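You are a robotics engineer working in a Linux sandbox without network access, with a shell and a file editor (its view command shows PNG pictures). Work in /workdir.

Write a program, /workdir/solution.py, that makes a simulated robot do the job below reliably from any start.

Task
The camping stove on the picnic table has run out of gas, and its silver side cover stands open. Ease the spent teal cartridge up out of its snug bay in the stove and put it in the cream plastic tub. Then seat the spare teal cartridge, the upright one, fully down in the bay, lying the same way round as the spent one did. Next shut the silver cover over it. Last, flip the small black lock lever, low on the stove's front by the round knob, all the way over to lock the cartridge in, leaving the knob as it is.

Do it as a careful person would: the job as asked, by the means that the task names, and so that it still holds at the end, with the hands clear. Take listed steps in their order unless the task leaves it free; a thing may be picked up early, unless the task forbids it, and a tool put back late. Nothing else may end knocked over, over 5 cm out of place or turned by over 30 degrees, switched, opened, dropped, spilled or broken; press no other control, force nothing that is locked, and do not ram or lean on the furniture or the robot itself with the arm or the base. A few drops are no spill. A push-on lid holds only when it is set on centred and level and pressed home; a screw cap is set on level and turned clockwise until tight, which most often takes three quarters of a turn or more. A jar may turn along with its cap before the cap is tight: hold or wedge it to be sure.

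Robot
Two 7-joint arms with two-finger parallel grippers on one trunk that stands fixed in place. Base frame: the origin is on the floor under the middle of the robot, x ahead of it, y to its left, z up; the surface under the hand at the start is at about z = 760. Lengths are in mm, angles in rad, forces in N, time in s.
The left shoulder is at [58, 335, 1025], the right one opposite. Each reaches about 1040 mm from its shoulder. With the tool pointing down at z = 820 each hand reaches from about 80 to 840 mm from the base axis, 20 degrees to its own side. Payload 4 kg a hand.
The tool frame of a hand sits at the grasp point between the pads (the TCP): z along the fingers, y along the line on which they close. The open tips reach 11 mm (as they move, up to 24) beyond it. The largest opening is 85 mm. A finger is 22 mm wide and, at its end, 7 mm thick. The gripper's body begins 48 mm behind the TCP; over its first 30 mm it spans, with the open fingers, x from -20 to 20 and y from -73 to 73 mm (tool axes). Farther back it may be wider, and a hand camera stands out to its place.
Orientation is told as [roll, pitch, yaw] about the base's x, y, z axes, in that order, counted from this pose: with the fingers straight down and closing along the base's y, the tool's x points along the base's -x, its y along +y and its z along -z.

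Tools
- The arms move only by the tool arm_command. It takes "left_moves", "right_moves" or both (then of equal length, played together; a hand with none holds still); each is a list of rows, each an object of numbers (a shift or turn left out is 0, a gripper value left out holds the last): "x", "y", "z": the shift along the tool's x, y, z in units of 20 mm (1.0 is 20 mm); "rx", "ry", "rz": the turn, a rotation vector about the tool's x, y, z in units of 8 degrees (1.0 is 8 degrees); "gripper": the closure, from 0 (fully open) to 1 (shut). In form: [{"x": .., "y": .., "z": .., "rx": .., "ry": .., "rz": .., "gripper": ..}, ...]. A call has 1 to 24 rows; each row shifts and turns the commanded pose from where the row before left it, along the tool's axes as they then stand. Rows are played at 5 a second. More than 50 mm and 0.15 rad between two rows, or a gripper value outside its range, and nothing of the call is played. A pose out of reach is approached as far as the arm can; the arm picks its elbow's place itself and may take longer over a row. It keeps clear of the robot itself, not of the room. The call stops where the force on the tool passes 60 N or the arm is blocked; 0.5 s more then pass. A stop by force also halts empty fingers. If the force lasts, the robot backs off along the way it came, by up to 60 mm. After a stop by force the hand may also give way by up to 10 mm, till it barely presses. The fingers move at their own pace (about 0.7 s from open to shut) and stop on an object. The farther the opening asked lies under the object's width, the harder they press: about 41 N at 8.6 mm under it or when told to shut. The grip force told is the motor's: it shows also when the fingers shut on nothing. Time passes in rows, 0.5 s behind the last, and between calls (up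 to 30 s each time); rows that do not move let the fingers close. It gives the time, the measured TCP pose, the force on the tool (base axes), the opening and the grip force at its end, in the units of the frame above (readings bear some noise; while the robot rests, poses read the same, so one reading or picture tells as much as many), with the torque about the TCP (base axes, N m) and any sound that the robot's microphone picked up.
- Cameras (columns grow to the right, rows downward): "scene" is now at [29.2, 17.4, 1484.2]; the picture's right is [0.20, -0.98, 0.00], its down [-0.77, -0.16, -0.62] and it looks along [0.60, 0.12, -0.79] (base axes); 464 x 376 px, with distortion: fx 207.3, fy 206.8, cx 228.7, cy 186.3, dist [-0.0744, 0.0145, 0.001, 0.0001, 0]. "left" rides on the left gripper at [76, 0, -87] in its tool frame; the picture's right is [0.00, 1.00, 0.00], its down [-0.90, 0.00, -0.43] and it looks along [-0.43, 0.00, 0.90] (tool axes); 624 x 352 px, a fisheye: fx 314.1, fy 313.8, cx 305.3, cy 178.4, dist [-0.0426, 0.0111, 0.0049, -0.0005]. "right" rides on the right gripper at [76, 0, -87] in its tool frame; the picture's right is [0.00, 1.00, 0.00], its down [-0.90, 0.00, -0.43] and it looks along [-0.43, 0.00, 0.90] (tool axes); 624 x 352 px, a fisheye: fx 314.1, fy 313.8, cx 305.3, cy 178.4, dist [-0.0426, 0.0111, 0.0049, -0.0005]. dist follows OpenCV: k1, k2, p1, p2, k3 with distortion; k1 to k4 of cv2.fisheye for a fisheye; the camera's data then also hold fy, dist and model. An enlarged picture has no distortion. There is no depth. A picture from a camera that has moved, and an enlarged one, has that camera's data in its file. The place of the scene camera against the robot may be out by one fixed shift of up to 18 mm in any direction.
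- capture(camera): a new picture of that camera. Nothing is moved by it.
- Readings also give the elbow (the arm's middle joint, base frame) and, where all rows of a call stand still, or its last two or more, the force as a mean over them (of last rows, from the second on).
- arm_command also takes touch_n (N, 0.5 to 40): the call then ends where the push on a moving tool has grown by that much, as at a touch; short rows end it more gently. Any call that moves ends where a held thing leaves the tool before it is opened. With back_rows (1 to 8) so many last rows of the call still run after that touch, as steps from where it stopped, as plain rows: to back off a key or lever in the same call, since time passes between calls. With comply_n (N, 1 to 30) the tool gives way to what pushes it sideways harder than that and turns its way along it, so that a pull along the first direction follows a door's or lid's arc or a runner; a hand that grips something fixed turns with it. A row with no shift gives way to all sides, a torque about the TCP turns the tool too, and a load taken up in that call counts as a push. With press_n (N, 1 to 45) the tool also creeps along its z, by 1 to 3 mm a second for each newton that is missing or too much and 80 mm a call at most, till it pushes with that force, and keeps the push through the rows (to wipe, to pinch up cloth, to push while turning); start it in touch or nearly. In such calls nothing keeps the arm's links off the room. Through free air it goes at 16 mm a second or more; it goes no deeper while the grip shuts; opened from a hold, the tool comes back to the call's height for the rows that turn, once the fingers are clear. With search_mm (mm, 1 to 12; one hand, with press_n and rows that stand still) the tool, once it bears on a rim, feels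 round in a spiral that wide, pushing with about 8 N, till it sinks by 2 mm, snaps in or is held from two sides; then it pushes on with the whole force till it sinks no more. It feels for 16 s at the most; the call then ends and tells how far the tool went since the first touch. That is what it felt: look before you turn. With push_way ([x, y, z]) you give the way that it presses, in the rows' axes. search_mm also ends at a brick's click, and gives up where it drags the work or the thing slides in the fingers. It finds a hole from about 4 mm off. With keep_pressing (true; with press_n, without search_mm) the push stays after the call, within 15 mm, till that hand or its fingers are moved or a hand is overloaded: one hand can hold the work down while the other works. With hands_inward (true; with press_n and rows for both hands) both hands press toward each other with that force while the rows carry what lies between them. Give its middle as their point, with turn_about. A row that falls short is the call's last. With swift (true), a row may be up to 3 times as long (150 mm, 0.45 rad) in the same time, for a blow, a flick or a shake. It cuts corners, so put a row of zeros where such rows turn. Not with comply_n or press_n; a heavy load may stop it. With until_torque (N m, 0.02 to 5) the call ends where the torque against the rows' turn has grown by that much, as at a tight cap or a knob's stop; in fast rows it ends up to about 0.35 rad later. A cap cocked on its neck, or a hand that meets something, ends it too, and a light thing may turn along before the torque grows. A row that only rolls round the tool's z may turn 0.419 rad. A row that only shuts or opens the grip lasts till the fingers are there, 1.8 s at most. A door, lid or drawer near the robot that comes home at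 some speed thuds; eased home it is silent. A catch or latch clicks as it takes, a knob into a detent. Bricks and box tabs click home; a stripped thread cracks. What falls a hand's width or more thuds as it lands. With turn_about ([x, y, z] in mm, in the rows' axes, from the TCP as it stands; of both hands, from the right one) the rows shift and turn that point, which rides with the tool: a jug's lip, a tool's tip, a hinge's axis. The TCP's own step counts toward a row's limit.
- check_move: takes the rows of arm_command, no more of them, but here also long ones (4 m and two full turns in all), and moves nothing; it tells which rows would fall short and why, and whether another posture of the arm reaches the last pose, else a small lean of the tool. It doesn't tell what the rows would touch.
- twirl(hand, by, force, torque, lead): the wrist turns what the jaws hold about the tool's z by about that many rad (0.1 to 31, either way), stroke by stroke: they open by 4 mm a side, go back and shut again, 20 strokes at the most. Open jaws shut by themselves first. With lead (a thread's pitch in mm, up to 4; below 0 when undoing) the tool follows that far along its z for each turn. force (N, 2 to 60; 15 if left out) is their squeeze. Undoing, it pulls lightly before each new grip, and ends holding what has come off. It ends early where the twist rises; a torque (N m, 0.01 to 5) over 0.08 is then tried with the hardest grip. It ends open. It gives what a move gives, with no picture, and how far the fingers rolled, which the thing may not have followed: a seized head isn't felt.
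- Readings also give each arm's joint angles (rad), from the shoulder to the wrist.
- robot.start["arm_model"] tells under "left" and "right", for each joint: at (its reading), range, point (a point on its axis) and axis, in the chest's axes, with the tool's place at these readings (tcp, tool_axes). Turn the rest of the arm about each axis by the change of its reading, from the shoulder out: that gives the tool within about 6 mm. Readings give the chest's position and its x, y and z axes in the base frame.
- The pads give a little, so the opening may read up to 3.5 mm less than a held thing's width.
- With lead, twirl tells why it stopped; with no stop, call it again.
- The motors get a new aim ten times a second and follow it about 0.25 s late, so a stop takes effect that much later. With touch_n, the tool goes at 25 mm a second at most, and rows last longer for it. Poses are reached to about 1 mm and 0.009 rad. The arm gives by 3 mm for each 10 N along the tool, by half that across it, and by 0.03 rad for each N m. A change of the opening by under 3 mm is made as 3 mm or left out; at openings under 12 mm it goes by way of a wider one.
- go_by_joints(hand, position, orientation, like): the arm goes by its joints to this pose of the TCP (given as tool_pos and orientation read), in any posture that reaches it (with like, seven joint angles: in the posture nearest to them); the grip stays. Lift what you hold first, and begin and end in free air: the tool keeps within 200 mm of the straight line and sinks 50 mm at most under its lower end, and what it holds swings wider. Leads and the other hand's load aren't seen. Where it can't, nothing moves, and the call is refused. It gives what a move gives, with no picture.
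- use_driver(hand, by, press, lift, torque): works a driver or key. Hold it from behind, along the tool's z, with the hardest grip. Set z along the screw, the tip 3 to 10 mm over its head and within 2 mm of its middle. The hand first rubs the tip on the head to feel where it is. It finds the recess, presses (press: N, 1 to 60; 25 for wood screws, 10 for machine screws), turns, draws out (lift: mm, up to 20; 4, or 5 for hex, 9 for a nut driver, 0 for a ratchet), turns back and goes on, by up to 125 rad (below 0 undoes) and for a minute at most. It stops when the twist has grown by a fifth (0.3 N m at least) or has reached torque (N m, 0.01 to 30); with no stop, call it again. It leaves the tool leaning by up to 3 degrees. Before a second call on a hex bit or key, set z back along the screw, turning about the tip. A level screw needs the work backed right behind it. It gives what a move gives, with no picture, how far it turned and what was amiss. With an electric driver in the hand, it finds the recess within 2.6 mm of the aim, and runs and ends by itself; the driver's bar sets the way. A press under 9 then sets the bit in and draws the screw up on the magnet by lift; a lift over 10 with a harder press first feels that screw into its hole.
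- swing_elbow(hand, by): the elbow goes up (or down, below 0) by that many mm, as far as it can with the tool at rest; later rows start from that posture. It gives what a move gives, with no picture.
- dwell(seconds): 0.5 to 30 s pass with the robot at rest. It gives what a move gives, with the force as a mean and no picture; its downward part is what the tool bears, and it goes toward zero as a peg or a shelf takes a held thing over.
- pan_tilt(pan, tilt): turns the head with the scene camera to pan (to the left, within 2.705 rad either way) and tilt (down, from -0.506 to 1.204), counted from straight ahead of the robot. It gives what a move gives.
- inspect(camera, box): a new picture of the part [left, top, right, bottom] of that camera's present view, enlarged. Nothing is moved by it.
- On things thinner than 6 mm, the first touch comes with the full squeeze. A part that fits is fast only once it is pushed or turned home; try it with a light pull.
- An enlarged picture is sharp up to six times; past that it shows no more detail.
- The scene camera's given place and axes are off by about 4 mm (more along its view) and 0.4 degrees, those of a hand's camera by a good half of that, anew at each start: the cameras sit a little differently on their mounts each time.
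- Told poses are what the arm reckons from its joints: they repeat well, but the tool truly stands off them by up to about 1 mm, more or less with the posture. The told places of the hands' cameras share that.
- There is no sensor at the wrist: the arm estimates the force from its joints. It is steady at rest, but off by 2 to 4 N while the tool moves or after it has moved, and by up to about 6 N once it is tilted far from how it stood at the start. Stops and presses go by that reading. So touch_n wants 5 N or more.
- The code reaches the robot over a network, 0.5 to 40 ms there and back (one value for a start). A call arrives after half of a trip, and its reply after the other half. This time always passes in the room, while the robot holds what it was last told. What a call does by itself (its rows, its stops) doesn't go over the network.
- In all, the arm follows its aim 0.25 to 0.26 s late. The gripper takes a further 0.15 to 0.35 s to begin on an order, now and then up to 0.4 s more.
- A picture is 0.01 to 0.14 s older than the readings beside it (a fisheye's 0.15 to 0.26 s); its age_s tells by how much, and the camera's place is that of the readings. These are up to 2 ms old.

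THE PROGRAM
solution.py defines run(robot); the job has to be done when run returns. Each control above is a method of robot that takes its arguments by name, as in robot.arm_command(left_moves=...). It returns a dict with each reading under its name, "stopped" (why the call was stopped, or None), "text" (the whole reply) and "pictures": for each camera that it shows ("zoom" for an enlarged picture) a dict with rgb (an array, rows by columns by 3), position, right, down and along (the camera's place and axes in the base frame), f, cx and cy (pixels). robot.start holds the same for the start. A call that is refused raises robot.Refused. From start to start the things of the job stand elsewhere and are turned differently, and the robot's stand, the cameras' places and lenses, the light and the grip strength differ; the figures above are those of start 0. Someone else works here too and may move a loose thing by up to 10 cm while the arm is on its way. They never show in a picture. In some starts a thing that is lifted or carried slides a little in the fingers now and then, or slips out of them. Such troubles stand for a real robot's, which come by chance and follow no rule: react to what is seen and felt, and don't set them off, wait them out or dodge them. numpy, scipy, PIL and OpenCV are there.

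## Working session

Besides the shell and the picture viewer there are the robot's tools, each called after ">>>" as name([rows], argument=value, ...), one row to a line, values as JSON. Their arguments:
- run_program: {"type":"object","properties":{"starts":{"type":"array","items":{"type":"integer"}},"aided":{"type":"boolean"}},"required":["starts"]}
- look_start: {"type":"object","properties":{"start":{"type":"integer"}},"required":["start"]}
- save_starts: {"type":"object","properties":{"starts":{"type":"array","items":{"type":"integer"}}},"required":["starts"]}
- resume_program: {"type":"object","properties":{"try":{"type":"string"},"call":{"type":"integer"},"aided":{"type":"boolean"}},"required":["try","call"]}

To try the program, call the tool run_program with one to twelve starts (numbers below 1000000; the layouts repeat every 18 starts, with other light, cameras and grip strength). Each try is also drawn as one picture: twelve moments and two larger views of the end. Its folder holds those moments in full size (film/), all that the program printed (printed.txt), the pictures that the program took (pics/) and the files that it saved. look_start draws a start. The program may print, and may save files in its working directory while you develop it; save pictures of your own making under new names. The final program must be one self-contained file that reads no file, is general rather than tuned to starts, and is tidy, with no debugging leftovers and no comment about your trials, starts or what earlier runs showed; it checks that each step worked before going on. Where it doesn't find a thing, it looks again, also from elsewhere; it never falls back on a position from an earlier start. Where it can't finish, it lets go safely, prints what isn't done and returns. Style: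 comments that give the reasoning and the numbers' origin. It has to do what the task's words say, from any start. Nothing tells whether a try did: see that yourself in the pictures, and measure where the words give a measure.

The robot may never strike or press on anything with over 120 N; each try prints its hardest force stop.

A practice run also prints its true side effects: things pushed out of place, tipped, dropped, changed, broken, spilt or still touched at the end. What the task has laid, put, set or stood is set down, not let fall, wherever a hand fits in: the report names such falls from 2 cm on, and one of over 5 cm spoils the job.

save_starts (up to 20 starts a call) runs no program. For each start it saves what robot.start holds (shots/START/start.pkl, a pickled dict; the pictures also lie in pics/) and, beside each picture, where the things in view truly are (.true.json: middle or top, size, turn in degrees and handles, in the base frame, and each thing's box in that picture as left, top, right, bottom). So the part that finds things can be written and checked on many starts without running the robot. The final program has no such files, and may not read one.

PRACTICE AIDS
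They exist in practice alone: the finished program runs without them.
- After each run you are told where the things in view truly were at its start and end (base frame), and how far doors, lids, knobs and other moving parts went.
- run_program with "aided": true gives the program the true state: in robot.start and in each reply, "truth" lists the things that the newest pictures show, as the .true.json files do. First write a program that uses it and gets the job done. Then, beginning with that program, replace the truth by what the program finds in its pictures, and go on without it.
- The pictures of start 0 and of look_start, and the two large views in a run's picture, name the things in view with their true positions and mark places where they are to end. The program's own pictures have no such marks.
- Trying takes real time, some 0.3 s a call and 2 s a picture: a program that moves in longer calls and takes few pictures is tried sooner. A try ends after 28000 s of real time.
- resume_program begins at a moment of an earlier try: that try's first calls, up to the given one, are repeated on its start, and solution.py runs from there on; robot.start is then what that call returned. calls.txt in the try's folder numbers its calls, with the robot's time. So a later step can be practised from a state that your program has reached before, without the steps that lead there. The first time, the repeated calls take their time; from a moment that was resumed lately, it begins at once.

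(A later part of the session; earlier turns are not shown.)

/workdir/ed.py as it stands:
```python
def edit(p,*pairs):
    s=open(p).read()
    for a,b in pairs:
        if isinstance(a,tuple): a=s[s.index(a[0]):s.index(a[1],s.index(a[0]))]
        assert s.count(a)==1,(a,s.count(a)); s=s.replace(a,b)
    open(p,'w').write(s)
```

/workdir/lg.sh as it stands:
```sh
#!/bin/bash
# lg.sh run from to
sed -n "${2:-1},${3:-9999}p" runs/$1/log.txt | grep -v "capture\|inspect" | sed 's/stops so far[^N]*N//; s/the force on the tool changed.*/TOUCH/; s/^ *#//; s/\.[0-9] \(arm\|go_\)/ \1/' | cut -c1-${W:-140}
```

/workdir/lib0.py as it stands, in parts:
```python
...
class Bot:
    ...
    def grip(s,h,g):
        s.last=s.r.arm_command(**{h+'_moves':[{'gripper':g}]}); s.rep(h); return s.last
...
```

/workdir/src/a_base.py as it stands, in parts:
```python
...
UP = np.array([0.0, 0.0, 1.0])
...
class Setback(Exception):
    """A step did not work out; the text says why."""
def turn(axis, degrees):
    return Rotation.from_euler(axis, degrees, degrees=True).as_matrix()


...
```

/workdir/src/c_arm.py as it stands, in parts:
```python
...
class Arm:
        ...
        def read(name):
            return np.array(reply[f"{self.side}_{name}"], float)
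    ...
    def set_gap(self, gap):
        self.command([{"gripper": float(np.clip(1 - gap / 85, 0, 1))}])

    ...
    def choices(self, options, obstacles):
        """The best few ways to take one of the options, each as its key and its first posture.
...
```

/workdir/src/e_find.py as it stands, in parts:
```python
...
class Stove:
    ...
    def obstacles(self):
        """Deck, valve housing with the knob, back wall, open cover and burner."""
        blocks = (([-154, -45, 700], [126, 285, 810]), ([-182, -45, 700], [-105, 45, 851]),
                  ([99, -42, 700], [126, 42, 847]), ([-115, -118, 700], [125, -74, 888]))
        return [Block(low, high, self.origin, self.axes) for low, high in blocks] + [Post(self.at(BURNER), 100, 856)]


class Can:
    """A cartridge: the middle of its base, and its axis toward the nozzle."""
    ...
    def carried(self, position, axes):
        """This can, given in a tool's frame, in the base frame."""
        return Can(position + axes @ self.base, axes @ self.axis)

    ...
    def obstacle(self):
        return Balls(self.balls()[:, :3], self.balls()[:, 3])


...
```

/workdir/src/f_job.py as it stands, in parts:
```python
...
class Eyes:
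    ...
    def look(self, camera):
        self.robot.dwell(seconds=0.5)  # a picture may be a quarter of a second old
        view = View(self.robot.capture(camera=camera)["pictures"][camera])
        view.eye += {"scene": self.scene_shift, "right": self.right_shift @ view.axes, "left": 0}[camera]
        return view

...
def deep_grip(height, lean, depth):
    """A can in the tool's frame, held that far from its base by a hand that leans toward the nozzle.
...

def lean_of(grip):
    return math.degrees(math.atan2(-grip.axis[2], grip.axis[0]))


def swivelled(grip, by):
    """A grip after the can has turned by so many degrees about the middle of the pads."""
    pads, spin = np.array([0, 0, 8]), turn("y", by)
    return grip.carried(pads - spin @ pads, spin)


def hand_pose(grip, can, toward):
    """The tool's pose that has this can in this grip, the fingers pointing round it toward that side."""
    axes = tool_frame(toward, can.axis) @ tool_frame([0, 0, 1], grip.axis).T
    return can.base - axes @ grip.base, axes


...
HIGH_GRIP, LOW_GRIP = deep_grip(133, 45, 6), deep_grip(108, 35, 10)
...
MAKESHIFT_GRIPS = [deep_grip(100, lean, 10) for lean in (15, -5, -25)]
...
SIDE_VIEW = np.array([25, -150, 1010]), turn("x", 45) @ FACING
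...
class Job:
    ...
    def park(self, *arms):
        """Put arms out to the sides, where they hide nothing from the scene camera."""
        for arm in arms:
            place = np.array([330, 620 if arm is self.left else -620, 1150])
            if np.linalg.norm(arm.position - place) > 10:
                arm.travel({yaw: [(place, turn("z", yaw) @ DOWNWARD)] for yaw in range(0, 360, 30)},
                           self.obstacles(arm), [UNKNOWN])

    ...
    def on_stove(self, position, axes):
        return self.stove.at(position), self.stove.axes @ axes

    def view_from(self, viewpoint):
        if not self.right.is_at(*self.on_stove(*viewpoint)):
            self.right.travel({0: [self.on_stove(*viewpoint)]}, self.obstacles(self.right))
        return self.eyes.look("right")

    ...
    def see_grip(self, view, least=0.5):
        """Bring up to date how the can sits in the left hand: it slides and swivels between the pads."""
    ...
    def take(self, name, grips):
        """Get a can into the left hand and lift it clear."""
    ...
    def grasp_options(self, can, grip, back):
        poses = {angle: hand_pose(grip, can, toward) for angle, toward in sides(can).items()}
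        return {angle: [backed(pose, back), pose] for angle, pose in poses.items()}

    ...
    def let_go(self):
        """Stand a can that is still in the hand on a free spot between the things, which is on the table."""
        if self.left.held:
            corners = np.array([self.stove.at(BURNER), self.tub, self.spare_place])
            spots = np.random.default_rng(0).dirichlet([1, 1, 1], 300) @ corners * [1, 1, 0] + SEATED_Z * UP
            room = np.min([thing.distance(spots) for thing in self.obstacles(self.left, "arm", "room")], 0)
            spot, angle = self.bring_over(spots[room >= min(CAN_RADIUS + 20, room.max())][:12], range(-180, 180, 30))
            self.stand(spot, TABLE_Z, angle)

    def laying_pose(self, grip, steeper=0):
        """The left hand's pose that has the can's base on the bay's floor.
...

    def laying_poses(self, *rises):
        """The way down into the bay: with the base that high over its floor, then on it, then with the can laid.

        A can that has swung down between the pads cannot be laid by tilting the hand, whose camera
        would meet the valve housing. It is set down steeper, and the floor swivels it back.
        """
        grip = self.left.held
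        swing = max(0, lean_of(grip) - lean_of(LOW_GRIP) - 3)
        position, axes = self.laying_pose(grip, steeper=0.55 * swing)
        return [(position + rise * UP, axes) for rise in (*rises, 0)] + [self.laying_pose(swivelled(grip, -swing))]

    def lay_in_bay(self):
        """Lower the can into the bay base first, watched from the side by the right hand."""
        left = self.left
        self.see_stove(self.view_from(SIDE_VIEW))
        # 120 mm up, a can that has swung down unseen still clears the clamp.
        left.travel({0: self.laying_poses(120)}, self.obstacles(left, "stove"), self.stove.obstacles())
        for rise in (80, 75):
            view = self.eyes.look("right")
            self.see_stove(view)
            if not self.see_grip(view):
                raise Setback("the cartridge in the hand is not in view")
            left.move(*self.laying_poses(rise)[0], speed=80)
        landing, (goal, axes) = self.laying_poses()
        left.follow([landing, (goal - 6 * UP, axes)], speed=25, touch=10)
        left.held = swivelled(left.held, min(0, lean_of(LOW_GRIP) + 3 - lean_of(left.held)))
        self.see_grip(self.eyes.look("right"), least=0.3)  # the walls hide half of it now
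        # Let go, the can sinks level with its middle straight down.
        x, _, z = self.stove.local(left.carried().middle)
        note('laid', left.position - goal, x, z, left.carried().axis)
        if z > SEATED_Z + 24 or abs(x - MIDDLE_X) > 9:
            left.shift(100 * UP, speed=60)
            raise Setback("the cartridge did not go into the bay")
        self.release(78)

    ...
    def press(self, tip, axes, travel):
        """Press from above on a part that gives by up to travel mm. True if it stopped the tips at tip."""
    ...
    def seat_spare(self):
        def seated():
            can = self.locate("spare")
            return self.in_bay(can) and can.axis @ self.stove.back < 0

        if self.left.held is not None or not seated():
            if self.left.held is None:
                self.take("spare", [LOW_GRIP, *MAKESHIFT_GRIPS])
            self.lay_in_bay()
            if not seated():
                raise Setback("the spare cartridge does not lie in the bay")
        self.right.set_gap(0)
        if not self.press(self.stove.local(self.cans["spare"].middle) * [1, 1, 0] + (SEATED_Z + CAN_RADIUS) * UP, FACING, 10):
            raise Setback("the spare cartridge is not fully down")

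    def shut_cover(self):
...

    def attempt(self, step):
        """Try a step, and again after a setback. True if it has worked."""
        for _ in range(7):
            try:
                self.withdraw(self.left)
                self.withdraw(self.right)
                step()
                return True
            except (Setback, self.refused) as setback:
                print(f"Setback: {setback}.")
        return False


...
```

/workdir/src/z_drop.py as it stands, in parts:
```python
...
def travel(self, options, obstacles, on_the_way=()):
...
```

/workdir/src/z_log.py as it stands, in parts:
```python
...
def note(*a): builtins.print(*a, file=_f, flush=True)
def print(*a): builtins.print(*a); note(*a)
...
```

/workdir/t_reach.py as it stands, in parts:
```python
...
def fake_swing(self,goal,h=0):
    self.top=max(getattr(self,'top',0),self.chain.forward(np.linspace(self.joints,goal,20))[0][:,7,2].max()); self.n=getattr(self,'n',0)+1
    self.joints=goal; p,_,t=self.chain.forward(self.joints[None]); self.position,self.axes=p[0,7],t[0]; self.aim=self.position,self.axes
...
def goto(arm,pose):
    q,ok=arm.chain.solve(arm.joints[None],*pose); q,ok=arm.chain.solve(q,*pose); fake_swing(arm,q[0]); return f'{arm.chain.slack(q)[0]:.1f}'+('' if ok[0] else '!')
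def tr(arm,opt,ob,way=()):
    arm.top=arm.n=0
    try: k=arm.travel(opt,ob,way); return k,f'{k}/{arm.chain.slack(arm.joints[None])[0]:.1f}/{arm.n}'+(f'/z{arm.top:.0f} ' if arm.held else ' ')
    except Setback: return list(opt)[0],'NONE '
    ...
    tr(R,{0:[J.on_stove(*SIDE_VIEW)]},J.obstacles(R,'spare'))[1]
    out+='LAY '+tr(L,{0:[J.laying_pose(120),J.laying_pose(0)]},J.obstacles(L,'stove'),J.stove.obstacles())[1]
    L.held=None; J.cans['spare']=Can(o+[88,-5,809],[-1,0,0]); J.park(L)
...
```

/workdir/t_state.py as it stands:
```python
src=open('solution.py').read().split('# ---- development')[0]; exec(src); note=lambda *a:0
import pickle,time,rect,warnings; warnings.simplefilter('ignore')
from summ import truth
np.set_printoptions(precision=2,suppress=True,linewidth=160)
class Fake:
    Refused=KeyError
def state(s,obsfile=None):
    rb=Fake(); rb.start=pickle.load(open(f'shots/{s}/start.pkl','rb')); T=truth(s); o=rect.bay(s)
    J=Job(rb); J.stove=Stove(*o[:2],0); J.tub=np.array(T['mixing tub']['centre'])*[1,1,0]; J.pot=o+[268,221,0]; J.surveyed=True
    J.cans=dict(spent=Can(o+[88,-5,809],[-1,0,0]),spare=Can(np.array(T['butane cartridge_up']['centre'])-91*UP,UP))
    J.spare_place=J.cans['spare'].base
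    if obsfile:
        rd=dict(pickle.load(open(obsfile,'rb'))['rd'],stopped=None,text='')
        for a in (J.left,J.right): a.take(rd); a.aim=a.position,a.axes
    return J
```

```bash
cd /workdir; python3 - <<'E'
from ed import edit
edit('src/f_job.py',
(('def lean_of(grip):','def hand_pose(grip, can, toward):'),
'''def swivelled_back(grip):
    """A grip once a can that has swung down between the pads is turned back to a lean of 38 degrees.

    With more, the hand's camera would meet the valve housing as the can is laid. Also gives the angle.
    """
    swing = max(0, math.degrees(math.atan2(-grip.axis[2], grip.axis[0])) - 38)
    pads, spin = np.array([0, 0, 8]), turn("y", -swing)
    return grip.carried(pads - spin @ pads, spin), swing


'''),
(('    def laying_poses(self, *rises):','    def lay_in_bay(self):'),
'''    def laying_poses(self, *rises):
        """The way down into the bay: with the base that high over its floor, then on it, then with the can laid.

        A can that has swung down is landed steeper by half its swing, and the floor swivels it back.
        """
        laid, swing = swivelled_back(self.left.held)
        position, axes = self.laying_pose(self.left.held, steeper=swing / 2)
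        return [(position + rise * UP, axes) for rise in (*rises, 0)] + [self.laying_pose(laid)]

'''),
('''        left.held = swivelled(left.held, min(0, lean_of(LOW_GRIP) + 3 - lean_of(left.held)))
''','''        left.held = swivelled_back(left.held)[0]
'''),
(('''        if self.left.held is not None or not seated():''','''        self.right.set_gap(0)
        if not self.press(self.stove.local'''),
'''        if self.left.held is not None or not seated():
            if self.left.held is None:
                self.take("spare", [LOW_GRIP, *MAKESHIFT_GRIPS])
            for _ in range(2):
                if self.left.held:
                    self.attempt(self.lay_in_bay, tries=1)
            self.let_go()  # a can that has twice not gone in is stood on the table, to be gripped anew
            if not seated():
                raise Setback("the spare cartridge does not lie in the bay")
'''),
('''    def attempt(self, step):''','''    def attempt(self, step, tries=7):'''),
('''        for _ in range(7):
            try:''','''        for _ in range(tries):
            try:'''))
E
sed -i 's/{0:\[J.laying_pose(120),J.laying_pose(0)\]}/{0:J.laying_poses(120)}/' t_reach.py; ./build.sh dev; cat t_reach.py | head -50; cat src/z_drop.py; cat build.sh
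```

```text
exec(open('t_state.py').read())
import sys
def fake_swing(self,goal,h=0):
    self.top=max(getattr(self,'top',0),self.chain.forward(np.linspace(self.joints,goal,20))[0][:,7,2].max()); self.n=getattr(self,'n',0)+1
    self.joints=goal; p,_,t=self.chain.forward(self.joints[None]); self.position,self.axes=p[0,7],t[0]; self.aim=self.position,self.axes
Arm.swing=fake_swing
def goto(arm,pose):
    q,ok=arm.chain.solve(arm.joints[None],*pose); q,ok=arm.chain.solve(q,*pose); fake_swing(arm,q[0]); return f'{arm.chain.slack(q)[0]:.1f}'+('' if ok[0] else '!')
def tr(arm,opt,ob,way=()):
    arm.top=arm.n=0
    try: k=arm.travel(opt,ob,way); return k,f'{k}/{arm.chain.slack(arm.joints[None])[0]:.1f}/{arm.n}'+(f'/z{arm.top:.0f} ' if arm.held else ' ')
    except Setback: return list(opt)[0],'NONE '
for s in range(18):
    J=state(s); L,R=J.left,J.right; t0=time.time(); o=J.stove.origin; J.park(L,R)
    out=f'{s:2d} '
    for v in (FRONT_VIEW,BACK_VIEW): tr(R,{0:[J.on_stove(*v)]},J.obstacles(R))
    ax=turn('x',-5)@FACING; goto(R,(o+[0,-3,830],ax))
    lifted=J.cans['spent'].moved(45*UP,turn('y',12)); opt=J.grasp_options(lifted,HIGH_GRIP,50); del opt[0]; J.in_hand='spent'
    k,m=tr(L,opt,J.obstacles(L,'spent','arm')+[R.body(45*UP)],[R.body(),J.cans['spent'].obstacle()]); out+=' HO '+m
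    goto(L,opt[k][1]); L.held=HIGH_GRIP; goto(R,(o+[0,-3,975],ax))
    tr(R,{0:[J.on_stove(*SIDE_VIEW)]},J.obstacles(R,'spent')+[lifted.obstacle()])[1]; goto(L,(L.position+165*UP,L.axes))
    opt={a:[J.upright_pose(J.tub,z,a) for z in (935,760)] for a in range(-180,180,15)}
    k,m=tr(L,opt,J.obstacles(L,'tub'),J.obstacles(L)); out+='TUB '+m
    goto(L,backed(opt[k][1],90)); L.held=None; J.cans['spent']=Can(J.tub+764*UP,UP); J.park(L,R); J.in_hand='spare'
    opt=J.grasp_options(J.cans['spare'],LOW_GRIP,170); k,m=tr(L,opt,J.obstacles(L,'spare'),[J.cans['spare'].obstacle()]); out+='SP '+m
    goto(L,(opt[k][1][0]+135*UP,opt[k][1][1])); L.held=LOW_GRIP
    tr(R,{0:[J.on_stove(*SIDE_VIEW)]},J.obstacles(R,'spare'))[1]
    out+='LAY '+tr(L,{0:J.laying_poses(120)},J.obstacles(L,'stove'),J.stove.obstacles())[1]
    L.held=None; J.cans['spare']=Can(o+[88,-5,809],[-1,0,0]); J.park(L)
    tr(R,{0:[J.on_stove(*BACK_VIEW)]},J.obstacles(R)); out+='COV '+goto(R,J.tip_pose(HINGE+[0,-100,45],FACING))+' '+goto(R,J.tip_pose(COVER_TOP,FACING))+' '
    tr(R,{0:[J.on_stove(*FRONT_VIEW)]},J.obstacles(R))
    leans = [turn("yx", angles) @ DOWNWARD for angles in ((-10,-7),)]
    out+='LEV '+tr(R,{k: [J.tip_pose(LEVER_END + rise * UP, axes) for rise in (110, 0)] for k, axes in enumerate(leans)},J.obstacles(R,'stove'),J.stove.obstacles())[1]
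    print(out,f'{time.time()-t0:.0f}s')



# ---- development only: drop a can on purpose ----
_travel, _swing = Arm.travel, Arm.swing
_plan = {}
def _drop(arm):
    note('DROP at', arm.position)
    _plan['done'] = True
    arm.robot.arm_command(left_moves=[{'gripper': 0.1}])
    arm.command([{'gripper': 1.0}])
def travel(self, options, obstacles, on_the_way=()):
    if self.side == 'left' and self.held and not _plan.get('done'):
        if not _plan:
            g = np.random.default_rng(int(abs(self.robot.start['left_tool_pos'][0]) * 10))
            _plan.update(spare=g.random() < 0.6, share=g.uniform(0, 0.85))
        if _plan['spare'] == (len(options) == 1):
            q = self.choices(options, obstacles)[0][1]
            way = [self.joints, *self.route(q, [*obstacles, *on_the_way])]
            t = _plan['share'] * (len(way) - 1); k = int(t)
            for c in way[1:k + 1]: self.swing(c)
            self.swing(way[k] + (way[k + 1] - way[k]) * (t - k))
            _drop(self)
    return _travel(self, options, obstacles, on_the_way)
Arm.travel = travel
#!/bin/bash
# build.sh [dev]: dev keeps note() lines and adds the logger
cd /workdir
python3 - "$1" <<'P'
import sys,re
s='\n\n\n'.join(open(f'src/{n}.py').read().strip('\n') for n in ('a_base','b_kin','c_arm','d_view','e_find','f_job'))+'\n'
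if sys.argv[1] in ('dev','drop'): s+=open('src/z_log.py').read()+(open('src/z_drop.py').read() if sys.argv[1]=='drop' else '')
else: s=''.join(l for l in s.splitlines(True) if not l.lstrip().startswith('note('))
open('solution.py','w').write(s); compile(s,'solution.py','exec')
P
```

```bash
cd /workdir; python3 - <<'E'
s=open('t_reach.py').read()
s=s[:s.index('for s in range(18):')]+'''import copy
Job.stand=lambda self,foot,floor,angle: setattr(self,'stood',(foot,angle))
for s in map(int,sys.argv[1:]):
    J=state(s); L,R=J.left,J.right; t0=time.time(); o=J.stove.origin; J.park(L,R); out=f'{s:2d} '
    J.cans['spent']=Can(J.tub+764*UP,UP); J.in_hand='spare'
    opt=J.grasp_options(J.cans['spare'],LOW_GRIP,170); k,m=tr(L,opt,J.obstacles(L,'spare'),[J.cans['spare'].obstacle()])
    goto(L,(opt[k][1][0]+135*UP,opt[k][1][1])); L.held=LOW_GRIP
    tr(R,{0:[J.on_stove(*SIDE_VIEW)]},J.obstacles(R,'spare'))[1]
    tr(L,{0:J.laying_poses(120)},J.obstacles(L,'stove'),J.stove.obstacles()); q0=L.joints
    for h,lean in ((108,35),(128,65),(140,88)):
        fake_swing(L,q0); L.held=deep_grip(h,lean,8)
        out+=f'| {lean} LAY '+tr(L,{0:J.laying_poses(120)},J.obstacles(L,'stove'),J.stove.obstacles())[1]
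        try:
            J.let_go(); foot,a=J.stood
            K=copy.deepcopy(J); K.left.held=None; K.cans['spare']=Can([*foot[:2],760],UP)
            out+=f'{np.round(foot[:2])} {a} '+str(len(K.left.choices(K.grasp_options(K.cans['spare'],LOW_GRIP,170),K.obstacles(K.left,'spare'))))
        except Setback: out+='NOWAY'
    print(out,f'{time.time()-t0:.0f}s',flush=True)
'''
open('t_reach2.py','w').write(s)
E
nproc; for g in "0 1 2 3 4" "5 6 7 8 9" "10 11 12 13" "14 15 16 17"; do OMP_NUM_THREADS=1 python3 t_reach2.py $g & done; wait
```

```text
2
 0 | 35 LAY 0/1.1/1/z957 [698. 382.] 30 9| 65 LAY 0/0.8/2/z1142 [656. 309.] -60 15| 88 LAY 0/0.7/2/z1164 [571. 297.] -60 15 15s
 5 | 35 LAY 0/1.0/1/z957 [635. 274.] -90 15| 65 LAY 0/1.0/2/z1069 [603. 228.] -60 15| 88 LAY 0/0.9/2/z1087 [507. 226.] -90 15 16s
14 | 35 LAY 0/0.8/1/z957 [663. 527.] 60 15| 65 LAY 0/0.5/2/z1107 [589. 416.] 0 15| 88 LAY 0/0.4/2/z1196 [509. 398.] -60 15 17s
10 | 35 LAY 0/0.8/1/z957 [558. 340.] -90 15| 65 LAY 0/0.6/2/z1140 [590. 362.] -60 15| 88 LAY 0/0.5/2/z1084 [497. 353.] -60 15 18s
 1 | 35 LAY 0/0.9/1/z957 [620. 259.] -90 15| 65 LAY 0/0.9/2/z1071 [620. 259.] -60 15| 88 LAY 0/0.8/2/z1087 [485. 242.] -60 15 17s
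 6 | 35 LAY 0/1.0/1/z957 [626. 241.] -90 15| 65 LAY 0/1.0/2/z1071 [626. 241.] -60 15| 88 LAY 0/0.9/2/z1087 [527. 224.] -90 15 16s
11 | 35 LAY 0/0.6/1/z957 [577. 304.] 60 15| 65 LAY 0/0.8/2/z1060 [664. 312.] -60 15| 88 LAY 0/0.7/2/z1123 [567. 337.] 60 15 15s
15 | 35 LAY 0/1.0/1/z957 [602. 276.] -90 15| 65 LAY 0/0.8/2/z1114 [602. 276.] -30 15| 88 LAY 0/0.7/2/z1206 [587. 285.] -30 9 17s
 2 | 35 LAY 0/0.9/1/z957 [666. 163.] -90 15| 65 LAY 0/1.0/2/z1127 [619. 171.] -60 15| 88 LAY 0/0.8/2/z1170 [534. 208.] -90 15 15s
 7 | 35 LAY 0/0.9/1/z957 [607. 298.] -90 15| 65 LAY 0/0.8/2/z1074 [639. 325.] -60 15| 88 LAY 0/0.7/2/z1076 [582. 302.] -30 6 17s
12 | 35 LAY 0/0.9/1/z957 [664. 481.] -60 15| 65 LAY 0/0.6/2/z1053 [610. 355.] -60 15| 88 LAY 0/0.5/2/z1141 [511. 348.] -60 15 16s
16 | 35 LAY 0/1.0/1/z957 [711. 390.] -60 15| 65 LAY 0/0.8/2/z1126 [693. 376.] -60 0| 88 LAY 0/0.6/2/z1050 [693. 376.] 0 0 16s
 3 | 35 LAY 0/0.9/1/z957 [458. 155.] -120 15| 65 LAY 0/0.8/2/z1098 [565. 195.] -90 15| 88 LAY 0/0.7/2/z1163 [458. 155.] -90 15 18s
17 | 35 LAY 0/1.0/1/z957 [653. 291.] -90 15| 65 LAY 0/0.8/2/z1114 [623. 275.] -60 15| 88 LAY 0/0.7/2/z1081 [534. 291.] -60 15 16s
13 | 35 LAY 0/1.0/1/z957 [706. 316.] -60 15| 65 LAY 0/1.1/2/z1143 [688. 295.] -30 9| 88 LAY 0/1.0/3/z1054 [678. 309.] 0 3 17s
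 8 | 35 LAY 0/0.7/1/z957 [602. 532.] -60 15| 65 LAY 0/0.4/2/z1098 [588. 425.] -60 15| 88 LAY 0/0.3/2/z1029 [530. 421.] -30 15 18s
 4 | 35 LAY 0/1.0/1/z957 [676. 228.] -90 15| 65 LAY 0/1.1/2/z1039 [556. 224.] -60 15| 88 LAY 0/0.9/2/z1167 [556. 224.] -90 15 7s
 9 | 35 LAY 0/0.7/1/z957 [578. 159.] -90 15| 65 LAY 0/1.0/2/z1043 [578. 159.] -60 15| 88 LAY 0/1.1/2/z1177 [598. 289.] -30 15 6s
```

```bash
cd /workdir; sed -i 's/spots\[room >= min(CAN_RADIUS + 20, room.max())\]\[:12\]/spots[room > min(80, 0.7 * room.max())][:12]/' src/f_job.py; cat > src/z_slid.py <<'E'


# ---- development only: take the spare high up, as if it had slid; or have it stood down and gripped anew ----
_pick, _lay, _st = Job.pick_up, Job.lay_in_bay, {}
def pick_up(self, name, grips):
    if name == 'spare' and not _st:
        g = np.random.default_rng(int(abs(self.eyes.robot.start['left_tool_pos'][0]) * 10))
        _st.update(h=g.uniform(122, 140), lean=g.uniform(35, 70), fail=2 * (g.random() < 0.35))
        note('SLID', _st); builtins.print('SLID', _st)
        _pick(self, name, [deep_grip(_st['h'], _st['lean'], 8), deep_grip(_st['h'], 45, 8)])
    else: _pick(self, name, grips)
def lay_in_bay(self):
    if _st.get('fail'):
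        _st['fail'] -= 1
        self.view_from(SIDE_VIEW)
        self.left.travel({0: self.laying_poses(120)}, self.obstacles(self.left, "stove"), self.stove.obstacles())
        self.see_grip(self.eyes.look("right"))
        raise Setback('on purpose')
    _lay(self)
Job.pick_up, Job.lay_in_bay = pick_up, lay_in_bay
E
python3 - <<'E'
s=open('build.sh').read()
s=s.replace("in ('dev','drop')","in ('dev','drop','slid')").replace("(open('src/z_drop.py').read() if sys.argv[1]=='drop' else '')","(open(f'src/z_{sys.argv[1]}.py').read() if sys.argv[1]!='dev' else '')")
open('build.sh','w').write(s)
E
./build.sh dev; for g in "16 3 8" "13 14 9"; do OMP_NUM_THREADS=1 python3 t_reach2.py $g & done; wait; ./build.sh slid
```

```text
16 | 35 LAY 0/1.0/1/z957 [711. 390.] -60 15| 65 LAY 0/0.8/2/z1126 [711. 390.] -30 15| 88 LAY 0/0.6/2/z1050 NOWAY 6s
13 | 35 LAY 0/1.0/1/z957 [700. 308.] -60 15| 65 LAY 0/1.1/2/z1143 [700. 308.] -30 15| 88 LAY 0/1.0/3/z1054 [691. 340.] 0 15 7s
14 | 35 LAY 0/0.8/1/z957 [689. 477.] -60 15| 65 LAY 0/0.5/2/z1107 [559. 419.] 0 15| 88 LAY 0/0.4/2/z1196 [503. 405.] -60 15 7s
 3 | 35 LAY 0/0.9/1/z957 [593. 213.] -90 15| 65 LAY 0/0.8/2/z1098 [565. 195.] -90 15| 88 LAY 0/0.7/2/z1163 [565. 195.] -60 15 8s
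 9 | 35 LAY 0/0.7/1/z957 [697. 218.] -60 15| 65 LAY 0/1.0/2/z1043 [603. 234.] -60 15| 88 LAY 0/1.1/2/z1177 [598. 289.] -30 15 6s
 8 | 35 LAY 0/0.7/1/z957 [632. 466.] -60 15| 65 LAY 0/0.4/2/z1098 [588. 425.] -60 15| 88 LAY 0/0.3/2/z1029 [494. 423.] -60 15 8s
```

>>> run_program(starts=[106,109,2,4,5,8], aided=true)

```text
start 106: the program ran to its end; ended at 342 s after 161 calls; force stops 0; side effects: none; picture: runs/032_start106/film.png
truly, at the start (base frame, mm): butane cartridge middle [554.0, -13.0, 809.0], turned -90.0 degrees; mixing tub middle [549.0, 407.0, 823.0], turned 38.0 degrees; butane cartridge middle [744.0, 434.0, 851.0], turned 173.0 degrees; cartridge bay top [557.0, -8.0, 776.0], turned -90.0 degrees; cartridge cover middle [558.0, -97.0, 847.0], turned to 115.0 degrees (shut 0.0, open 115.0); cartridge lock lever middle [389.0, 31.0, 802.0], turned to 0.0 degrees (shut 0.0, open 50.0); stove knob middle [394.0, -15.0, 816.0], turned to 0.0 degrees (shut 0.0, open 160.0); butane stove middle [543.0, 112.0, 807.0], turned -90.0 degrees
truly, at the end (base frame, mm): butane cartridge middle [547.0, 405.0, 855.0], turned 18.0 degrees; mixing tub middle [549.0, 407.0, 823.0], turned 38.0 degrees; butane cartridge middle [537.0, -9.0, 809.0], turned 90.0 degrees; cartridge cover middle [558.0, -7.0, 846.0], turned to -0.0 degrees (shut 0.0, open 115.0); cartridge lock lever middle [389.0, 31.0, 790.0], turned to 50.0 degrees (shut 0.0, open 50.0)
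truly, parts that move: cartridge cover turns from 0 (shut) to 115 (open) degrees: 115 at the start, -0 to 115 on the way, -0 at the end; cartridge lock lever turns from 0 (shut) to 50 (open) degrees: 0 at the start, 0 to 50 on the way, 50 at the end; stove knob turns from 0 (shut) to 160 (open) degrees: 0 at the start, 0 to 0 on the way, 0 at the end; cartridge clamp slides from 0 (shut) to 43 (open) mm: 0 at the start, 0 to 43 on the way, 43 at the end
SLID {'h': 122.34181720711592, 'lean': 60.77325825021585, 'fail': 0}
Setback: the spare cartridge is not where it was.
Setback: the cover is not shut.
Setback: the cover is not shut.
Done.

start 109: the program ran to its end; ended at 329 s after 174 calls; force stops 0; side effects: none; picture: runs/032_start109/film.png
truly, at the start (base frame, mm): butane cartridge middle [504.0, -141.0, 809.0], turned -90.0 degrees; mixing tub middle [446.0, 455.0, 823.0], turned -119.0 degrees; butane cartridge middle [692.0, 353.0, 851.0], turned -128.0 degrees; cartridge bay top [507.0, -136.0, 776.0], turned -90.0 degrees; cartridge cover middle [508.0, -225.0, 847.0], turned to 115.0 degrees (shut 0.0, open 115.0); cartridge lock lever middle [339.0, -97.0, 802.0], turned to 0.0 degrees (shut 0.0, open 50.0); stove knob middle [344.0, -143.0, 816.0], turned to 0.0 degrees (shut 0.0, open 160.0); cartridge clamp middle [622.0, -136.0, 816.0], slid to 0.0 (shut 0.0, open 43.0); butane stove middle [493.0, -16.0, 807.0], turned -90.0 degrees; pot lid middle [775.0, 85.0, 927.0], turned -135.0 degrees
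truly, at the end (base frame, mm): butane cartridge middle [444.0, 453.0, 855.0], turned 33.0 degrees; mixing tub middle [446.0, 455.0, 823.0], turned -119.0 degrees; butane cartridge middle [487.0, -133.0, 809.0], turned 90.0 degrees; cartridge cover middle [508.0, -135.0, 846.0], turned to -0.0 degrees (shut 0.0, open 115.0); cartridge lock lever middle [339.0, -97.0, 790.0], turned to 50.0 degrees (shut 0.0, open 50.0)
truly, parts that move: cartridge cover turns from 0 (shut) to 115 (open) degrees: 115 at the start, -0 to 115 on the way, -0 at the end; cartridge lock lever turns from 0 (shut) to 50 (open) degrees: 0 at the start, 0 to 50 on the way, 50 at the end; stove knob turns from 0 (shut) to 160 (open) degrees: 0 at the start, 0 to 0 on the way, 0 at the end; cartridge clamp slides from 0 (shut) to 43 (open) mm: 0 at the start, 0 to 43 on the way, 43 at the end
SLID {'h': 124.31545956761907, 'lean': 66.2829687904434, 'fail': 0}
Setback: the spare cartridge is not where it was.
Setback: the cartridge slipped out of the left hand.
Setback: the cover is not shut.
Done.

start 2: the program ran to its end; ended at 334 s after 178 calls; force stops 0; side effects: none; picture: runs/032_start2/film.png
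truly, at the start (base frame, mm): butane cartridge middle [519.0, -191.0, 809.0], turned -90.0 degrees; mixing tub middle [553.0, 364.0, 823.0], turned 125.0 degrees; butane cartridge middle [748.0, 236.0, 851.0], turned 99.0 degrees; cartridge bay top [522.0, -186.0, 776.0], turned -90.0 degrees; cartridge cover middle [523.0, -275.0, 847.0], turned to 115.0 degrees (shut 0.0, open 115.0); cartridge lock lever middle [354.0, -147.0, 802.0], turned to 0.0 degrees (shut 0.0, open 50.0); stove knob middle [359.0, -193.0, 816.0], turned to 0.0 degrees (shut 0.0, open 160.0); butane stove middle [508.0, -66.0, 807.0], turned -90.0 degrees; cartridge clamp middle [637.0, -186.0, 816.0], slid to 0.0 (shut 0.0, open 43.0); pot lid middle [790.0, 35.0, 927.0], turned -135.0 degrees
truly, at the end (base frame, mm): butane cartridge middle [550.0, 364.0, 855.0], turned -27.0 degrees; mixing tub middle [553.0, 364.0, 823.0], turned 125.0 degrees; butane cartridge middle [502.0, -186.0, 809.0], turned -90.0 degrees; cartridge cover middle [523.0, -185.0, 846.0], turned to -0.0 degrees (shut 0.0, open 115.0); cartridge lock lever middle [354.0, -147.0, 790.0], turned to 50.0 degrees (shut 0.0, open 50.0)
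truly, parts that move: cartridge cover turns from 0 (shut) to 115 (open) degrees: 115 at the start, -0 to 115 on the way, -0 at the end; cartridge lock lever turns from 0 (shut) to 50 (open) degrees: 0 at the start, 0 to 50 on the way, 50 at the end; stove knob turns from 0 (shut) to 160 (open) degrees: 0 at the start, 0 to 0 on the way, 0 at the end; cartridge clamp slides from 0 (shut) to 43 (open) mm: 0 at the start, 0 to 43 on the way, 43 at the end
SLID {'h': 134.34915733239393, 'lean': 65.67098700199219, 'fail': 2}
Setback: the spare cartridge is not where it was.
Setback: on purpose.
Setback: on purpose.
Setback: the spare cartridge does not lie in the bay.
Setback: the cover is not shut.
Done.

start 4: the program ran to its end; ended at 220 s after 117 calls; force stops 0; side effects: none; picture: runs/032_start4/film.png
truly, at the start (base frame, mm): butane cartridge middle [554.0, -127.0, 809.0], turned -90.0 degrees; mixing tub middle [543.0, 408.0, 823.0], turned -110.0 degrees; butane cartridge middle [749.0, 302.0, 851.0], turned 18.0 degrees; cartridge bay top [557.0, -122.0, 776.0], turned -90.0 degrees; cartridge cover middle [558.0, -211.0, 847.0], turned to 115.0 degrees (shut 0.0, open 115.0); cartridge lock lever middle [389.0, -83.0, 802.0], turned to 0.0 degrees (shut 0.0, open 50.0); stove knob middle [394.0, -129.0, 816.0], turned to 0.0 degrees (shut 0.0, open 160.0); butane stove middle [543.0, -2.0, 807.0], turned -90.0 degrees; cartridge clamp middle [672.0, -122.0, 816.0], slid to 0.0 (shut 0.0, open 43.0); pot lid middle [825.0, 99.0, 927.0], turned -135.0 degrees
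truly, at the end (base frame, mm): butane cartridge middle [545.0, 410.0, 855.0], turned -12.0 degrees; mixing tub middle [543.0, 408.0, 823.0], turned -110.0 degrees; butane cartridge middle [534.0, -127.0, 809.0], turned -90.0 degrees; cartridge cover middle [556.0, -122.0, 848.0], turned to 2.4 degrees (shut 0.0, open 115.0); cartridge lock lever middle [387.0, -81.0, 790.0], turned to 50.0 degrees (shut 0.0, open 50.0)
truly, parts that move: cartridge cover turns from 0 (shut) to 115 (open) degrees: 115 at the start, 2.4 to 115 on the way, 2.4 at the end; cartridge lock lever turns from 0 (shut) to 50 (open) degrees: 0 at the start, 0 to 50 on the way, 50 at the end; stove knob turns from 0 (shut) to 160 (open) degrees: 0 at the start, 0 to 0 on the way, 0 at the end; cartridge clamp slides from 0 (shut) to 43 (open) mm: 0 at the start, 0 to 43 on the way, 43 at the end
SLID {'h': 128.98716694493828, 'lean': 45.589759788037526, 'fail': 0}
Done.

start 5: the program ran to its end; ended at 302 s after 151 calls; force stops 0; side effects: none; picture: runs/032_start5/film.png
truly, at the start (base frame, mm): butane cartridge middle [504.0, -122.0, 809.0], turned -90.0 degrees; mixing tub middle [492.0, 395.0, 823.0], turned -6.0 degrees; butane cartridge middle [712.0, 370.0, 851.0], turned -10.0 degrees; cartridge bay top [507.0, -117.0, 776.0], turned -90.0 degrees; cartridge cover middle [508.0, -206.0, 847.0], turned to 115.0 degrees (shut 0.0, open 115.0); cartridge lock lever middle [339.0, -78.0, 802.0], turned to 0.0 degrees (shut 0.0, open 50.0); stove knob middle [344.0, -124.0, 816.0], turned to 0.0 degrees (shut 0.0, open 160.0); butane stove middle [493.0, 3.0, 807.0], turned -90.0 degrees; cartridge clamp middle [622.0, -117.0, 816.0], slid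 to 0.0 (shut 0.0, open 43.0); pot lid middle [775.0, 104.0, 927.0], turned -135.0 degrees
truly, at the end (base frame, mm): butane cartridge middle [490.0, 395.0, 855.0], turned -27.0 degrees; mixing tub middle [492.0, 395.0, 823.0], turned -6.0 degrees; butane cartridge middle [486.0, -123.0, 809.0], turned -90.0 degrees; cartridge bay top [507.0, -117.0, 776.0], turned -90.0 degrees; cartridge cover middle [508.0, -116.0, 846.0], turned to -0.0 degrees (shut 0.0, open 115.0); cartridge lock lever middle [339.0, -78.0, 790.0], turned to 50.0 degrees (shut 0.0, open 50.0)
truly, parts that move: cartridge cover turns from 0 (shut) to 115 (open) degrees: 115 at the start, -0 to 115 on the way, -0 at the end; cartridge lock lever turns from 0 (shut) to 50 (open) degrees: 0 at the start, 0 to 50 on the way, 50 at the end; stove knob turns from 0 (shut) to 160 (open) degrees: 0 at the start, 0 to 0 on the way, 0 at the end; cartridge clamp slides from 0 (shut) to 43 (open) mm: 0 at the start, 0 to 43 on the way, 43 at the end
Setback: the cartridge slipped out of the right hand.
SLID {'h': 129.3115848122883, 'lean': 37.45183142027342, 'fail': 0}
Setback: the cover is not shut.
Done.

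start 8: the program ran to its end; ended at 358 s after 180 calls; force stops 0; side effects: none; picture: runs/032_start8/film.png
truly, at the start (base frame, mm): butane cartridge middle [454.0, 42.0, 809.0], turned -90.0 degrees; mixing tub middle [400.0, 588.0, 823.0], turned -22.0 degrees; butane cartridge middle [670.0, 513.0, 851.0], turned -70.0 degrees; cartridge bay top [457.0, 47.0, 776.0], turned -90.0 degrees; cartridge cover middle [458.0, -42.0, 847.0], turned to 115.0 degrees (shut 0.0, open 115.0); cartridge lock lever middle [289.0, 86.0, 802.0], turned to 0.0 degrees (shut 0.0, open 50.0); stove knob middle [294.0, 40.0, 816.0], turned to 0.0 degrees (shut 0.0, open 160.0); cartridge clamp middle [572.0, 47.0, 816.0], slid to 0.0 (shut 0.0, open 43.0); butane stove middle [443.0, 167.0, 807.0], turned -90.0 degrees; pot lid middle [725.0, 268.0, 927.0], turned -135.0 degrees
truly, at the end (base frame, mm): butane cartridge middle [398.0, 590.0, 855.0], turned -155.0 degrees; mixing tub middle [400.0, 588.0, 823.0], turned -22.0 degrees; butane cartridge middle [436.0, 52.0, 809.0], turned -90.0 degrees; cartridge cover middle [458.0, 48.0, 846.0], turned to -0.0 degrees (shut 0.0, open 115.0); cartridge lock lever middle [289.0, 86.0, 790.0], turned to 50.0 degrees (shut 0.0, open 50.0)
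truly, parts that move: cartridge cover turns from 0 (shut) to 115 (open) degrees: 115 at the start, -0 to 115 on the way, -0 at the end; cartridge lock lever turns from 0 (shut) to 50 (open) degrees: 0 at the start, 0 to 50 on the way, 50 at the end; stove knob turns from 0 (shut) to 160 (open) degrees: 0 at the start, 0 to 0 on the way, 0 at the end; cartridge clamp slides from 0 (shut) to 43 (open) mm: 0 at the start, 0 to 43 on the way, 43 at the end
Setback: the left arm finds no free way.
Setback: the left arm finds no free way.
SLID {'h': 126.184004684092, 'lean': 39.185886320825574, 'fail': 2}
Setback: on purpose.
Setback: on purpose.
Setback: the spare cartridge does not lie in the bay.
Done.
```

```bash
cd /workdir; for s in 106 109 2 4 5 8; do echo == $s; grep "^press\|^cover\|^laid\|^grip" runs/032_start$s/log.txt | cut -c1-90; done; n=$(grep -n "^press" runs/032_start4/log.txt | head -1 | cut -d: -f1); W=110 ./lg.sh 032_start4 $((n+5)) $((n+22))
```

```text
== 106
grip [-25.49   0.    49.45] 61.2 0.67 was [-29.7   0.   35.7]
grip [-11.84   0.    18.41] 34.8 0.83 was [-13.93   0.    19.75]
grip [-13.34   0.    17.79] 34.7 0.79 was [-11.84   0.    18.41]
grip [-12.25   0.    18.76] 32.9 0.5 was [-13.34   0.    17.79]
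laid [-0.81 -0.42 -0.46] -4.143189852326071 824.739219555803 [-0.99 -0.01  0.17]
press 15 -1.7 False [-3.8 -0.5 19.9]
press 15 -5.8 False [ 1.6 15.4  7.8]
cover [6.66] 0.21816939530785057
press 15 -5.7 False [ 2.5 14.1  8.6]
cover [9.61] 0.3500123155497732
press 15 -1.5 True [-0.2  0.   2.7]
cover [0.2] 1.0
press 15 -0.5 True [-2.3  0.8  2.2]
== 109
grip [-26.91   0.    41.59] 66.6 0.21 was [-29.7   0.   35.7]
grip [ 1.36  0.   45.24] 23.6 0.23 was [-29.7   0.   35.7]
grip [-0.21  0.   41.37] 71.1 0.19 was [-29.7   0.   35.7]
grip [-5.05 -0.   56.93] 80.0 0.82 was [-29.7   0.   35.7]
grip [-15.58   0.    19.41] 34.3 0.85 was [-13.93   0.    19.75]
grip [-16.16   0.    19.16] 33.8 0.78 was [-15.58   0.    19.41]
grip [-16.25   0.    19.52] 32.2 0.46 was [-16.16   0.    19.16]
laid [-0.61 -1.66 -0.67] -2.8849816164722917 825.0078231549941 [-0.99  0.01  0.15]
press 15 -1.5 True [-1.2 -1.6  1.7]
press 15 -7.7 False [-1.6 15.5 10.2]
cover [5.01] 0.3158268279252255
press 15 -1.6 True [0.  1.4 4.4]
cover [-0.29] 1.0
press 15 -1.0 True [-2.3  0.3  1.9]
== 2
grip [-15.61  -0.    52.06] 63.3 0.83 was [-29.7   0.   35.7]
grip [-13.4    0.    21.23] 34.6 0.77 was [-13.93   0.    19.75]
grip [-13.89   0.    21.7 ] 34.3 0.78 was [-13.4    0.    21.23]
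grip [-15.46  -0.    26.18] 37.0 0.82 was [-13.93   0.    19.75]
grip [-15.64  -0.    26.21] 37.4 0.77 was [-15.46  -0.    26.18]
grip [-15.67  -0.    26.17] 36.2 0.44 was [-15.64  -0.    26.21]
laid [-0.19 -1.07 -1.49] -1.9683616040054939 820.8156750300442 [-0.99  0.01  0.12]
press 15 -1.5 True [ 1.6 -1.1 -0.8]
press 15 -7.0 False [ 0.8 16.6  7.2]
cover [6.01] 0.24959168409043145
press 15 -1.4 True [ 2.4 -0.5  2.3]
cover [-0.07] 1.0
press 15 -0.1 True [ 2.5 -0.6  0.2]
== 4
grip [-12.63  -0.    54.32] 66.0 0.83 was [-29.7   0.   35.7]
grip [-19.73  -0.    40.26] 63.3 0.86 was [-26.58   0.    35.14]
grip [-19.76  -0.    40.75] 63.9 0.86 was [-19.73  -0.    40.26]
grip [-30.59  -0.    30.38] 34.8 0.56 was [-32.06  -0.    28.86]
laid [ 0.91 -1.22 -2.7 ] -2.3587926615564587 822.1049854252842 [-0.99  0.    0.14]
press 15 -1.7 False [-5.3 -3.8 20.7]
press 15 -3.8 True [-0.3  2.3 -1.2]
cover [1.81] 1.0
press 15 -0.5 True [-0.1 -0.7  0.7]
== 5
grip [-23.1   -0.    46.47] 58.8 0.84 was [-29.7   0.   35.7]
grip [-8.58  0.   46.85] 82.4 0.74 was [-30.41   0.    31.3 ]
grip [-7.28  0.   47.98] 84.7 0.77 was [-8.58  0.   46.85]
grip [-31.16   0.    33.88] 33.3 0.55 was [-34.09   0.    30.11]
laid [-0.22 -1.31 -2.62] -3.7731839218743857 819.5509873242194 [-0.99  0.01  0.11]
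press 15 -0.3 False [-5.9  0.5 23.3]
press 15 -6.4 False [-1.4 13.6  9.8]
cover [9.78] 0.36079624681465233
press 15 -1.0 True [-1.2 -1.1  1.6]
cover [0.17] 1.0
press 15 -0.6 True [-3.3 -0.3  0.9]
== 8
grip [-30.93   0.    36.43] 46.6 0.81 was [-29.7   0.   35.7]
grip [-29.69   0.    28.48] 38.4 0.82 was [-27.27   0.    30.23]
grip [-29.62   0.    28.64] 38.6 0.83 was [-29.69   0.    28.48]
grip [-15.15   0.    18.65] 34.9 0.73 was [-13.93   0.    19.75]
grip [-15.31  -0.    18.7 ] 34.7 0.67 was [-15.15   0.    18.65]
grip [-15.18  -0.    18.71] 33.8 0.34 was [-15.31  -0.    18.7 ]
laid [ 0.    0.04 -1.63] -2.8348999949716878 824.8513737369294 [-0.98 -0.    0.18]
press 15 -0.3 True [-0.2 -1.4  0.8]
press 15 -2.5 True [-1.1  1.3  2.2]
cover [-0.02] 1.0
press 15 -0.0 True [-0.4 -0.4  2. ]
stove [-2.55  0.52 -0.76] 0.85 80
93 159 arm r 579.0 -121.8 1009.9 o 0 0 179 F 0.7 0.2 -1.1 gap 0.0 18
94 160 arm r 537.0 -265.5 988.0 o 0 0 179 F 0.8 -0.7 -1.8 gap 0.0 17
95 161 arm r 537.2 -265.6 933.0 o 0 0 179 F 1.0 -0.9 0.4 gap 0.0 18
96 164 arm r 537.5 -265.5 887.7 o 0 0 179 F 0.8 -1.9 -0.5 gap 0.0 18
97 169 arm r 539.7 -108.3 898.3 o 0 0 179 F 0.6 -1.3 -0.3 gap 0.0 17
98 171 arm r 602.9 -110.1 929.6 o 0 0 179 F 0.5 0.0 -1.4 gap 0.0 17
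99 172 arm r 602.3 -110.1 913.1 o 0 0 179 F 0.6 -2.3 -1.6 gap 0.0 17
100 178 arm r 602.5 -109.1 890.7 o 0 0 179 F 0.5 1.2 1.7 gap 0.0 18
101 182 arm r 602.3 -98.9 876.2 o -1 1 179 F -0.3 2.3 -1.2 gap 0.0 18  TOUCH
press 15 -3.8 True [-0.3  2.3 -1.2]
102 184 arm r 602.0 -111.1 950.2 o 0 0 179 F -0.1 -1.6 -1.7 gap 0.0 18
103 193 go_ r 501.9 -120.0 1010.3 o 0 0 -1 F -1.4 -0.6 -1.1 gap 0.0 17
stove [2.61 0.17 0.87] 0.84 141
cover [1.81] 1.0
106 195 arm r 501.9 -120.0 1010.2 o 0 0 -1 F -1.3 -0.5 -1.3 gap 85.1 0
```

```bash
cd /workdir; n=$(grep -n "no free way" runs/032_start8/log.txt | head -1 | cut -d: -f1); W=170 ./lg.sh 032_start8 $((n-22)) $((n+45))
```

```text
stove [-23.44   1.14   0.18] 0.85 151
11 21 go_ r 548.8 -35.7 1074.4 o 13 5 -120 F 0.5 -0.2 0.5 gap 85.1 0
12 25 go_ r 481.3 46.4 1009.7 o 0 0 -180 F 0.4 0.3 0.0 gap 85.1 0
stove [4.14 0.85 0.44] 0.79 151
stove [-0.19 -0.02 -0.05] 0.87 151
bay [ 87.63  -5.14 809.  ] 0.87
tub [401.59 587.38   0.  ] 1.0
stove [0.06 0.02 0.01] 0.87 151
bay [ 87.64  -5.23 809.  ] 0.87
located spent [454.79  41.64 809.  ] [-1. -0.  0.]
19 30 arm r 457.7 43.5 875.1 o 5 0 -180 F 2.2 0.3 0.8 gap 85.1 0
20 32 arm r 456.8 43.0 839.7 o 5 0 -180 F 1.2 -0.9 0.6 gap 85.1 0
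21 33 arm r 457.9 43.5 839.9 o 5 0 -180 F -0.2 -0.3 -0.2 gap 69.2 0
22 36 arm r 457.8 44.0 830.9 o 4 0 -180 F 0.9 -0.5 3.0 gap 69.2 0  TOUCH
pinch 0 [0.02 0.32 1.24]
23 37 arm r 457.5 44.1 832.4 o 5 0 -180 F -0.3 2.4 5.1 gap 63.8 20
24 41 arm r 457.5 40.6 827.9 o 5 -1 -180 F -1.4 -2.4 -1.7 gap 84.7 0
     TRUE car[454, 44, 809] y-90 t90
Setback: the left arm finds no free way.
25 43 arm r 458.3 51.8 910.8 o 5 0 -180 F -0.8 2.2 0.9 gap 85.1 0
     TRUE car[454, 52, 809] y-90 t90
26 44 go_ r 483.3 46.8 1009.7 o 0 0 -180 F 0.6 0.1 0.7 gap 85.1 0
stove [-0.16 -0.02  0.01] 0.76 151
bay [ 87.65   5.37 809.  ] 0.84
located spent [454.59  52.21 809.  ] [-1. -0.  0.]
29 47 arm r 457.5 44.2 876.3 o 5 0 -180 F -0.3 -0.4 0.4 gap 85.1 0
30 49 arm r 457.4 43.8 840.2 o 5 0 -180 F 0.6 0.8 2.8 gap 85.1 0
31 50 arm r 457.3 44.1 840.6 o 5 0 -180 F 0.6 1.1 2.5 gap 69.5 0
     TRUE car[454, 48, 809] y-90 t90 in r[-3, -7, 31]
32 52 arm r 457.3 45.4 830.2 o 4 0 -180 F -3.2 -0.4 9.8 gap 70.7 2
     TRUE car[454, 45, 809] y-90 t90
pinch 0 [-0.33  1.74  0.54]
33 54 arm r 458.4 45.2 832.0 o 4 0 -179 F 0.0 3.8 9.0 gap 63.8 20
     TRUE car[455, 44, 809] y-90 t90 in r[-4, -1, 23]
34 59 arm r 459.9 44.5 831.9 o 5 0 -180 F 0.6 -2.1 1.9 gap 85.1 0
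     TRUE car[456, 52, 809] y-90 t90
Setback: the left arm finds no free way.
35 61 arm r 457.2 50.4 905.0 o 5 0 -180 F -0.9 1.2 0.9 gap 85.1 0
36 63 go_ r 483.5 46.9 1010.1 o 0 0 -180 F 0.2 0.9 0.9 gap 85.1 0
stove [-0.21  0.15 -0.07] 0.73 151
bay [ 90.26   5.11 809.  ] 0.95
located spent [457.   52.1 809. ] [-1. -0.  0.]
39 66 arm r 459.4 43.8 874.5 o 5 0 -180 F -0.2 -0.3 0.6 gap 85.1 0
40 68 arm r 459.3 44.2 839.6 o 5 0 -180 F 0.5 0.6 1.2 gap 85.1 0
41 69 arm r 459.3 44.6 840.1 o 5 0 -180 F -0.1 1.4 0.6 gap 69.5 1
     TRUE car[456, 48, 809] y-90 t90 in r[-3, -6, 31]
42 71 arm r 458.7 44.4 830.7 o 4 0 -180 F -1.6 0.1 3.7 gap 69.5 0  TOUCH
     TRUE car[456, 45, 809] y-90 t90 in r[-3, -2, 22]
pinch 0 [-1.33  0.59  1.04]
43 73 arm r 458.8 45.2 832.5 o 5 0 -180 F 0.2 1.3 3.2 gap 63.8 20
     TRUE car[456, 43, 809] y-90 t90 in r[-3, 0, 24]
44 76 go_ l 443.2 306.6 1041.5 o -17 -15 -25 F 2.6 -0.3 -0.3 gap 85.1 0
45 78 go_ l 295.8 67.6 961.0 o -31 -16 -33 F 2.5 -0.6 0.8 gap 85.1 0
46 82 go_ l 312.4 -74.8 954.6 o -19 -40 -19 F 3.9 0.4 -0.6 gap 85.1 0
47 84 go_ l 383.5 52.4 908.2 o -17 -31 13 F 1.5 -0.9 0.4 gap 85.1 0
48 86 arm r 461.9 44.3 874.8 o 5 -12 180 F 0.1 -0.2 -1.9 gap 63.8 21
     TRUE car[454, 42, 852] y-84 t78 in r[-3, 0, 24]
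49 89 arm l 409.8 42.6 867.8 o -17 -31 12 F 4.2 -1.0 -2.7 gap 85.1 0
     TRUE car[454, 43, 852] y-84 t78 in r[-3, 0, 24]
50 91 arm l 410.3 43.3 867.7 o -17 -31 13 F 2.4 1.3 -1.0 gap 65.7 20
51 92 arm r 461.2 44.9 874.6 o 5 -12 180 F -1.1 -1.7 2.2 gap 85.1 0
     TRUE car[454, 41, 851] y-85 t78 in l[-28, 1, 37]
```

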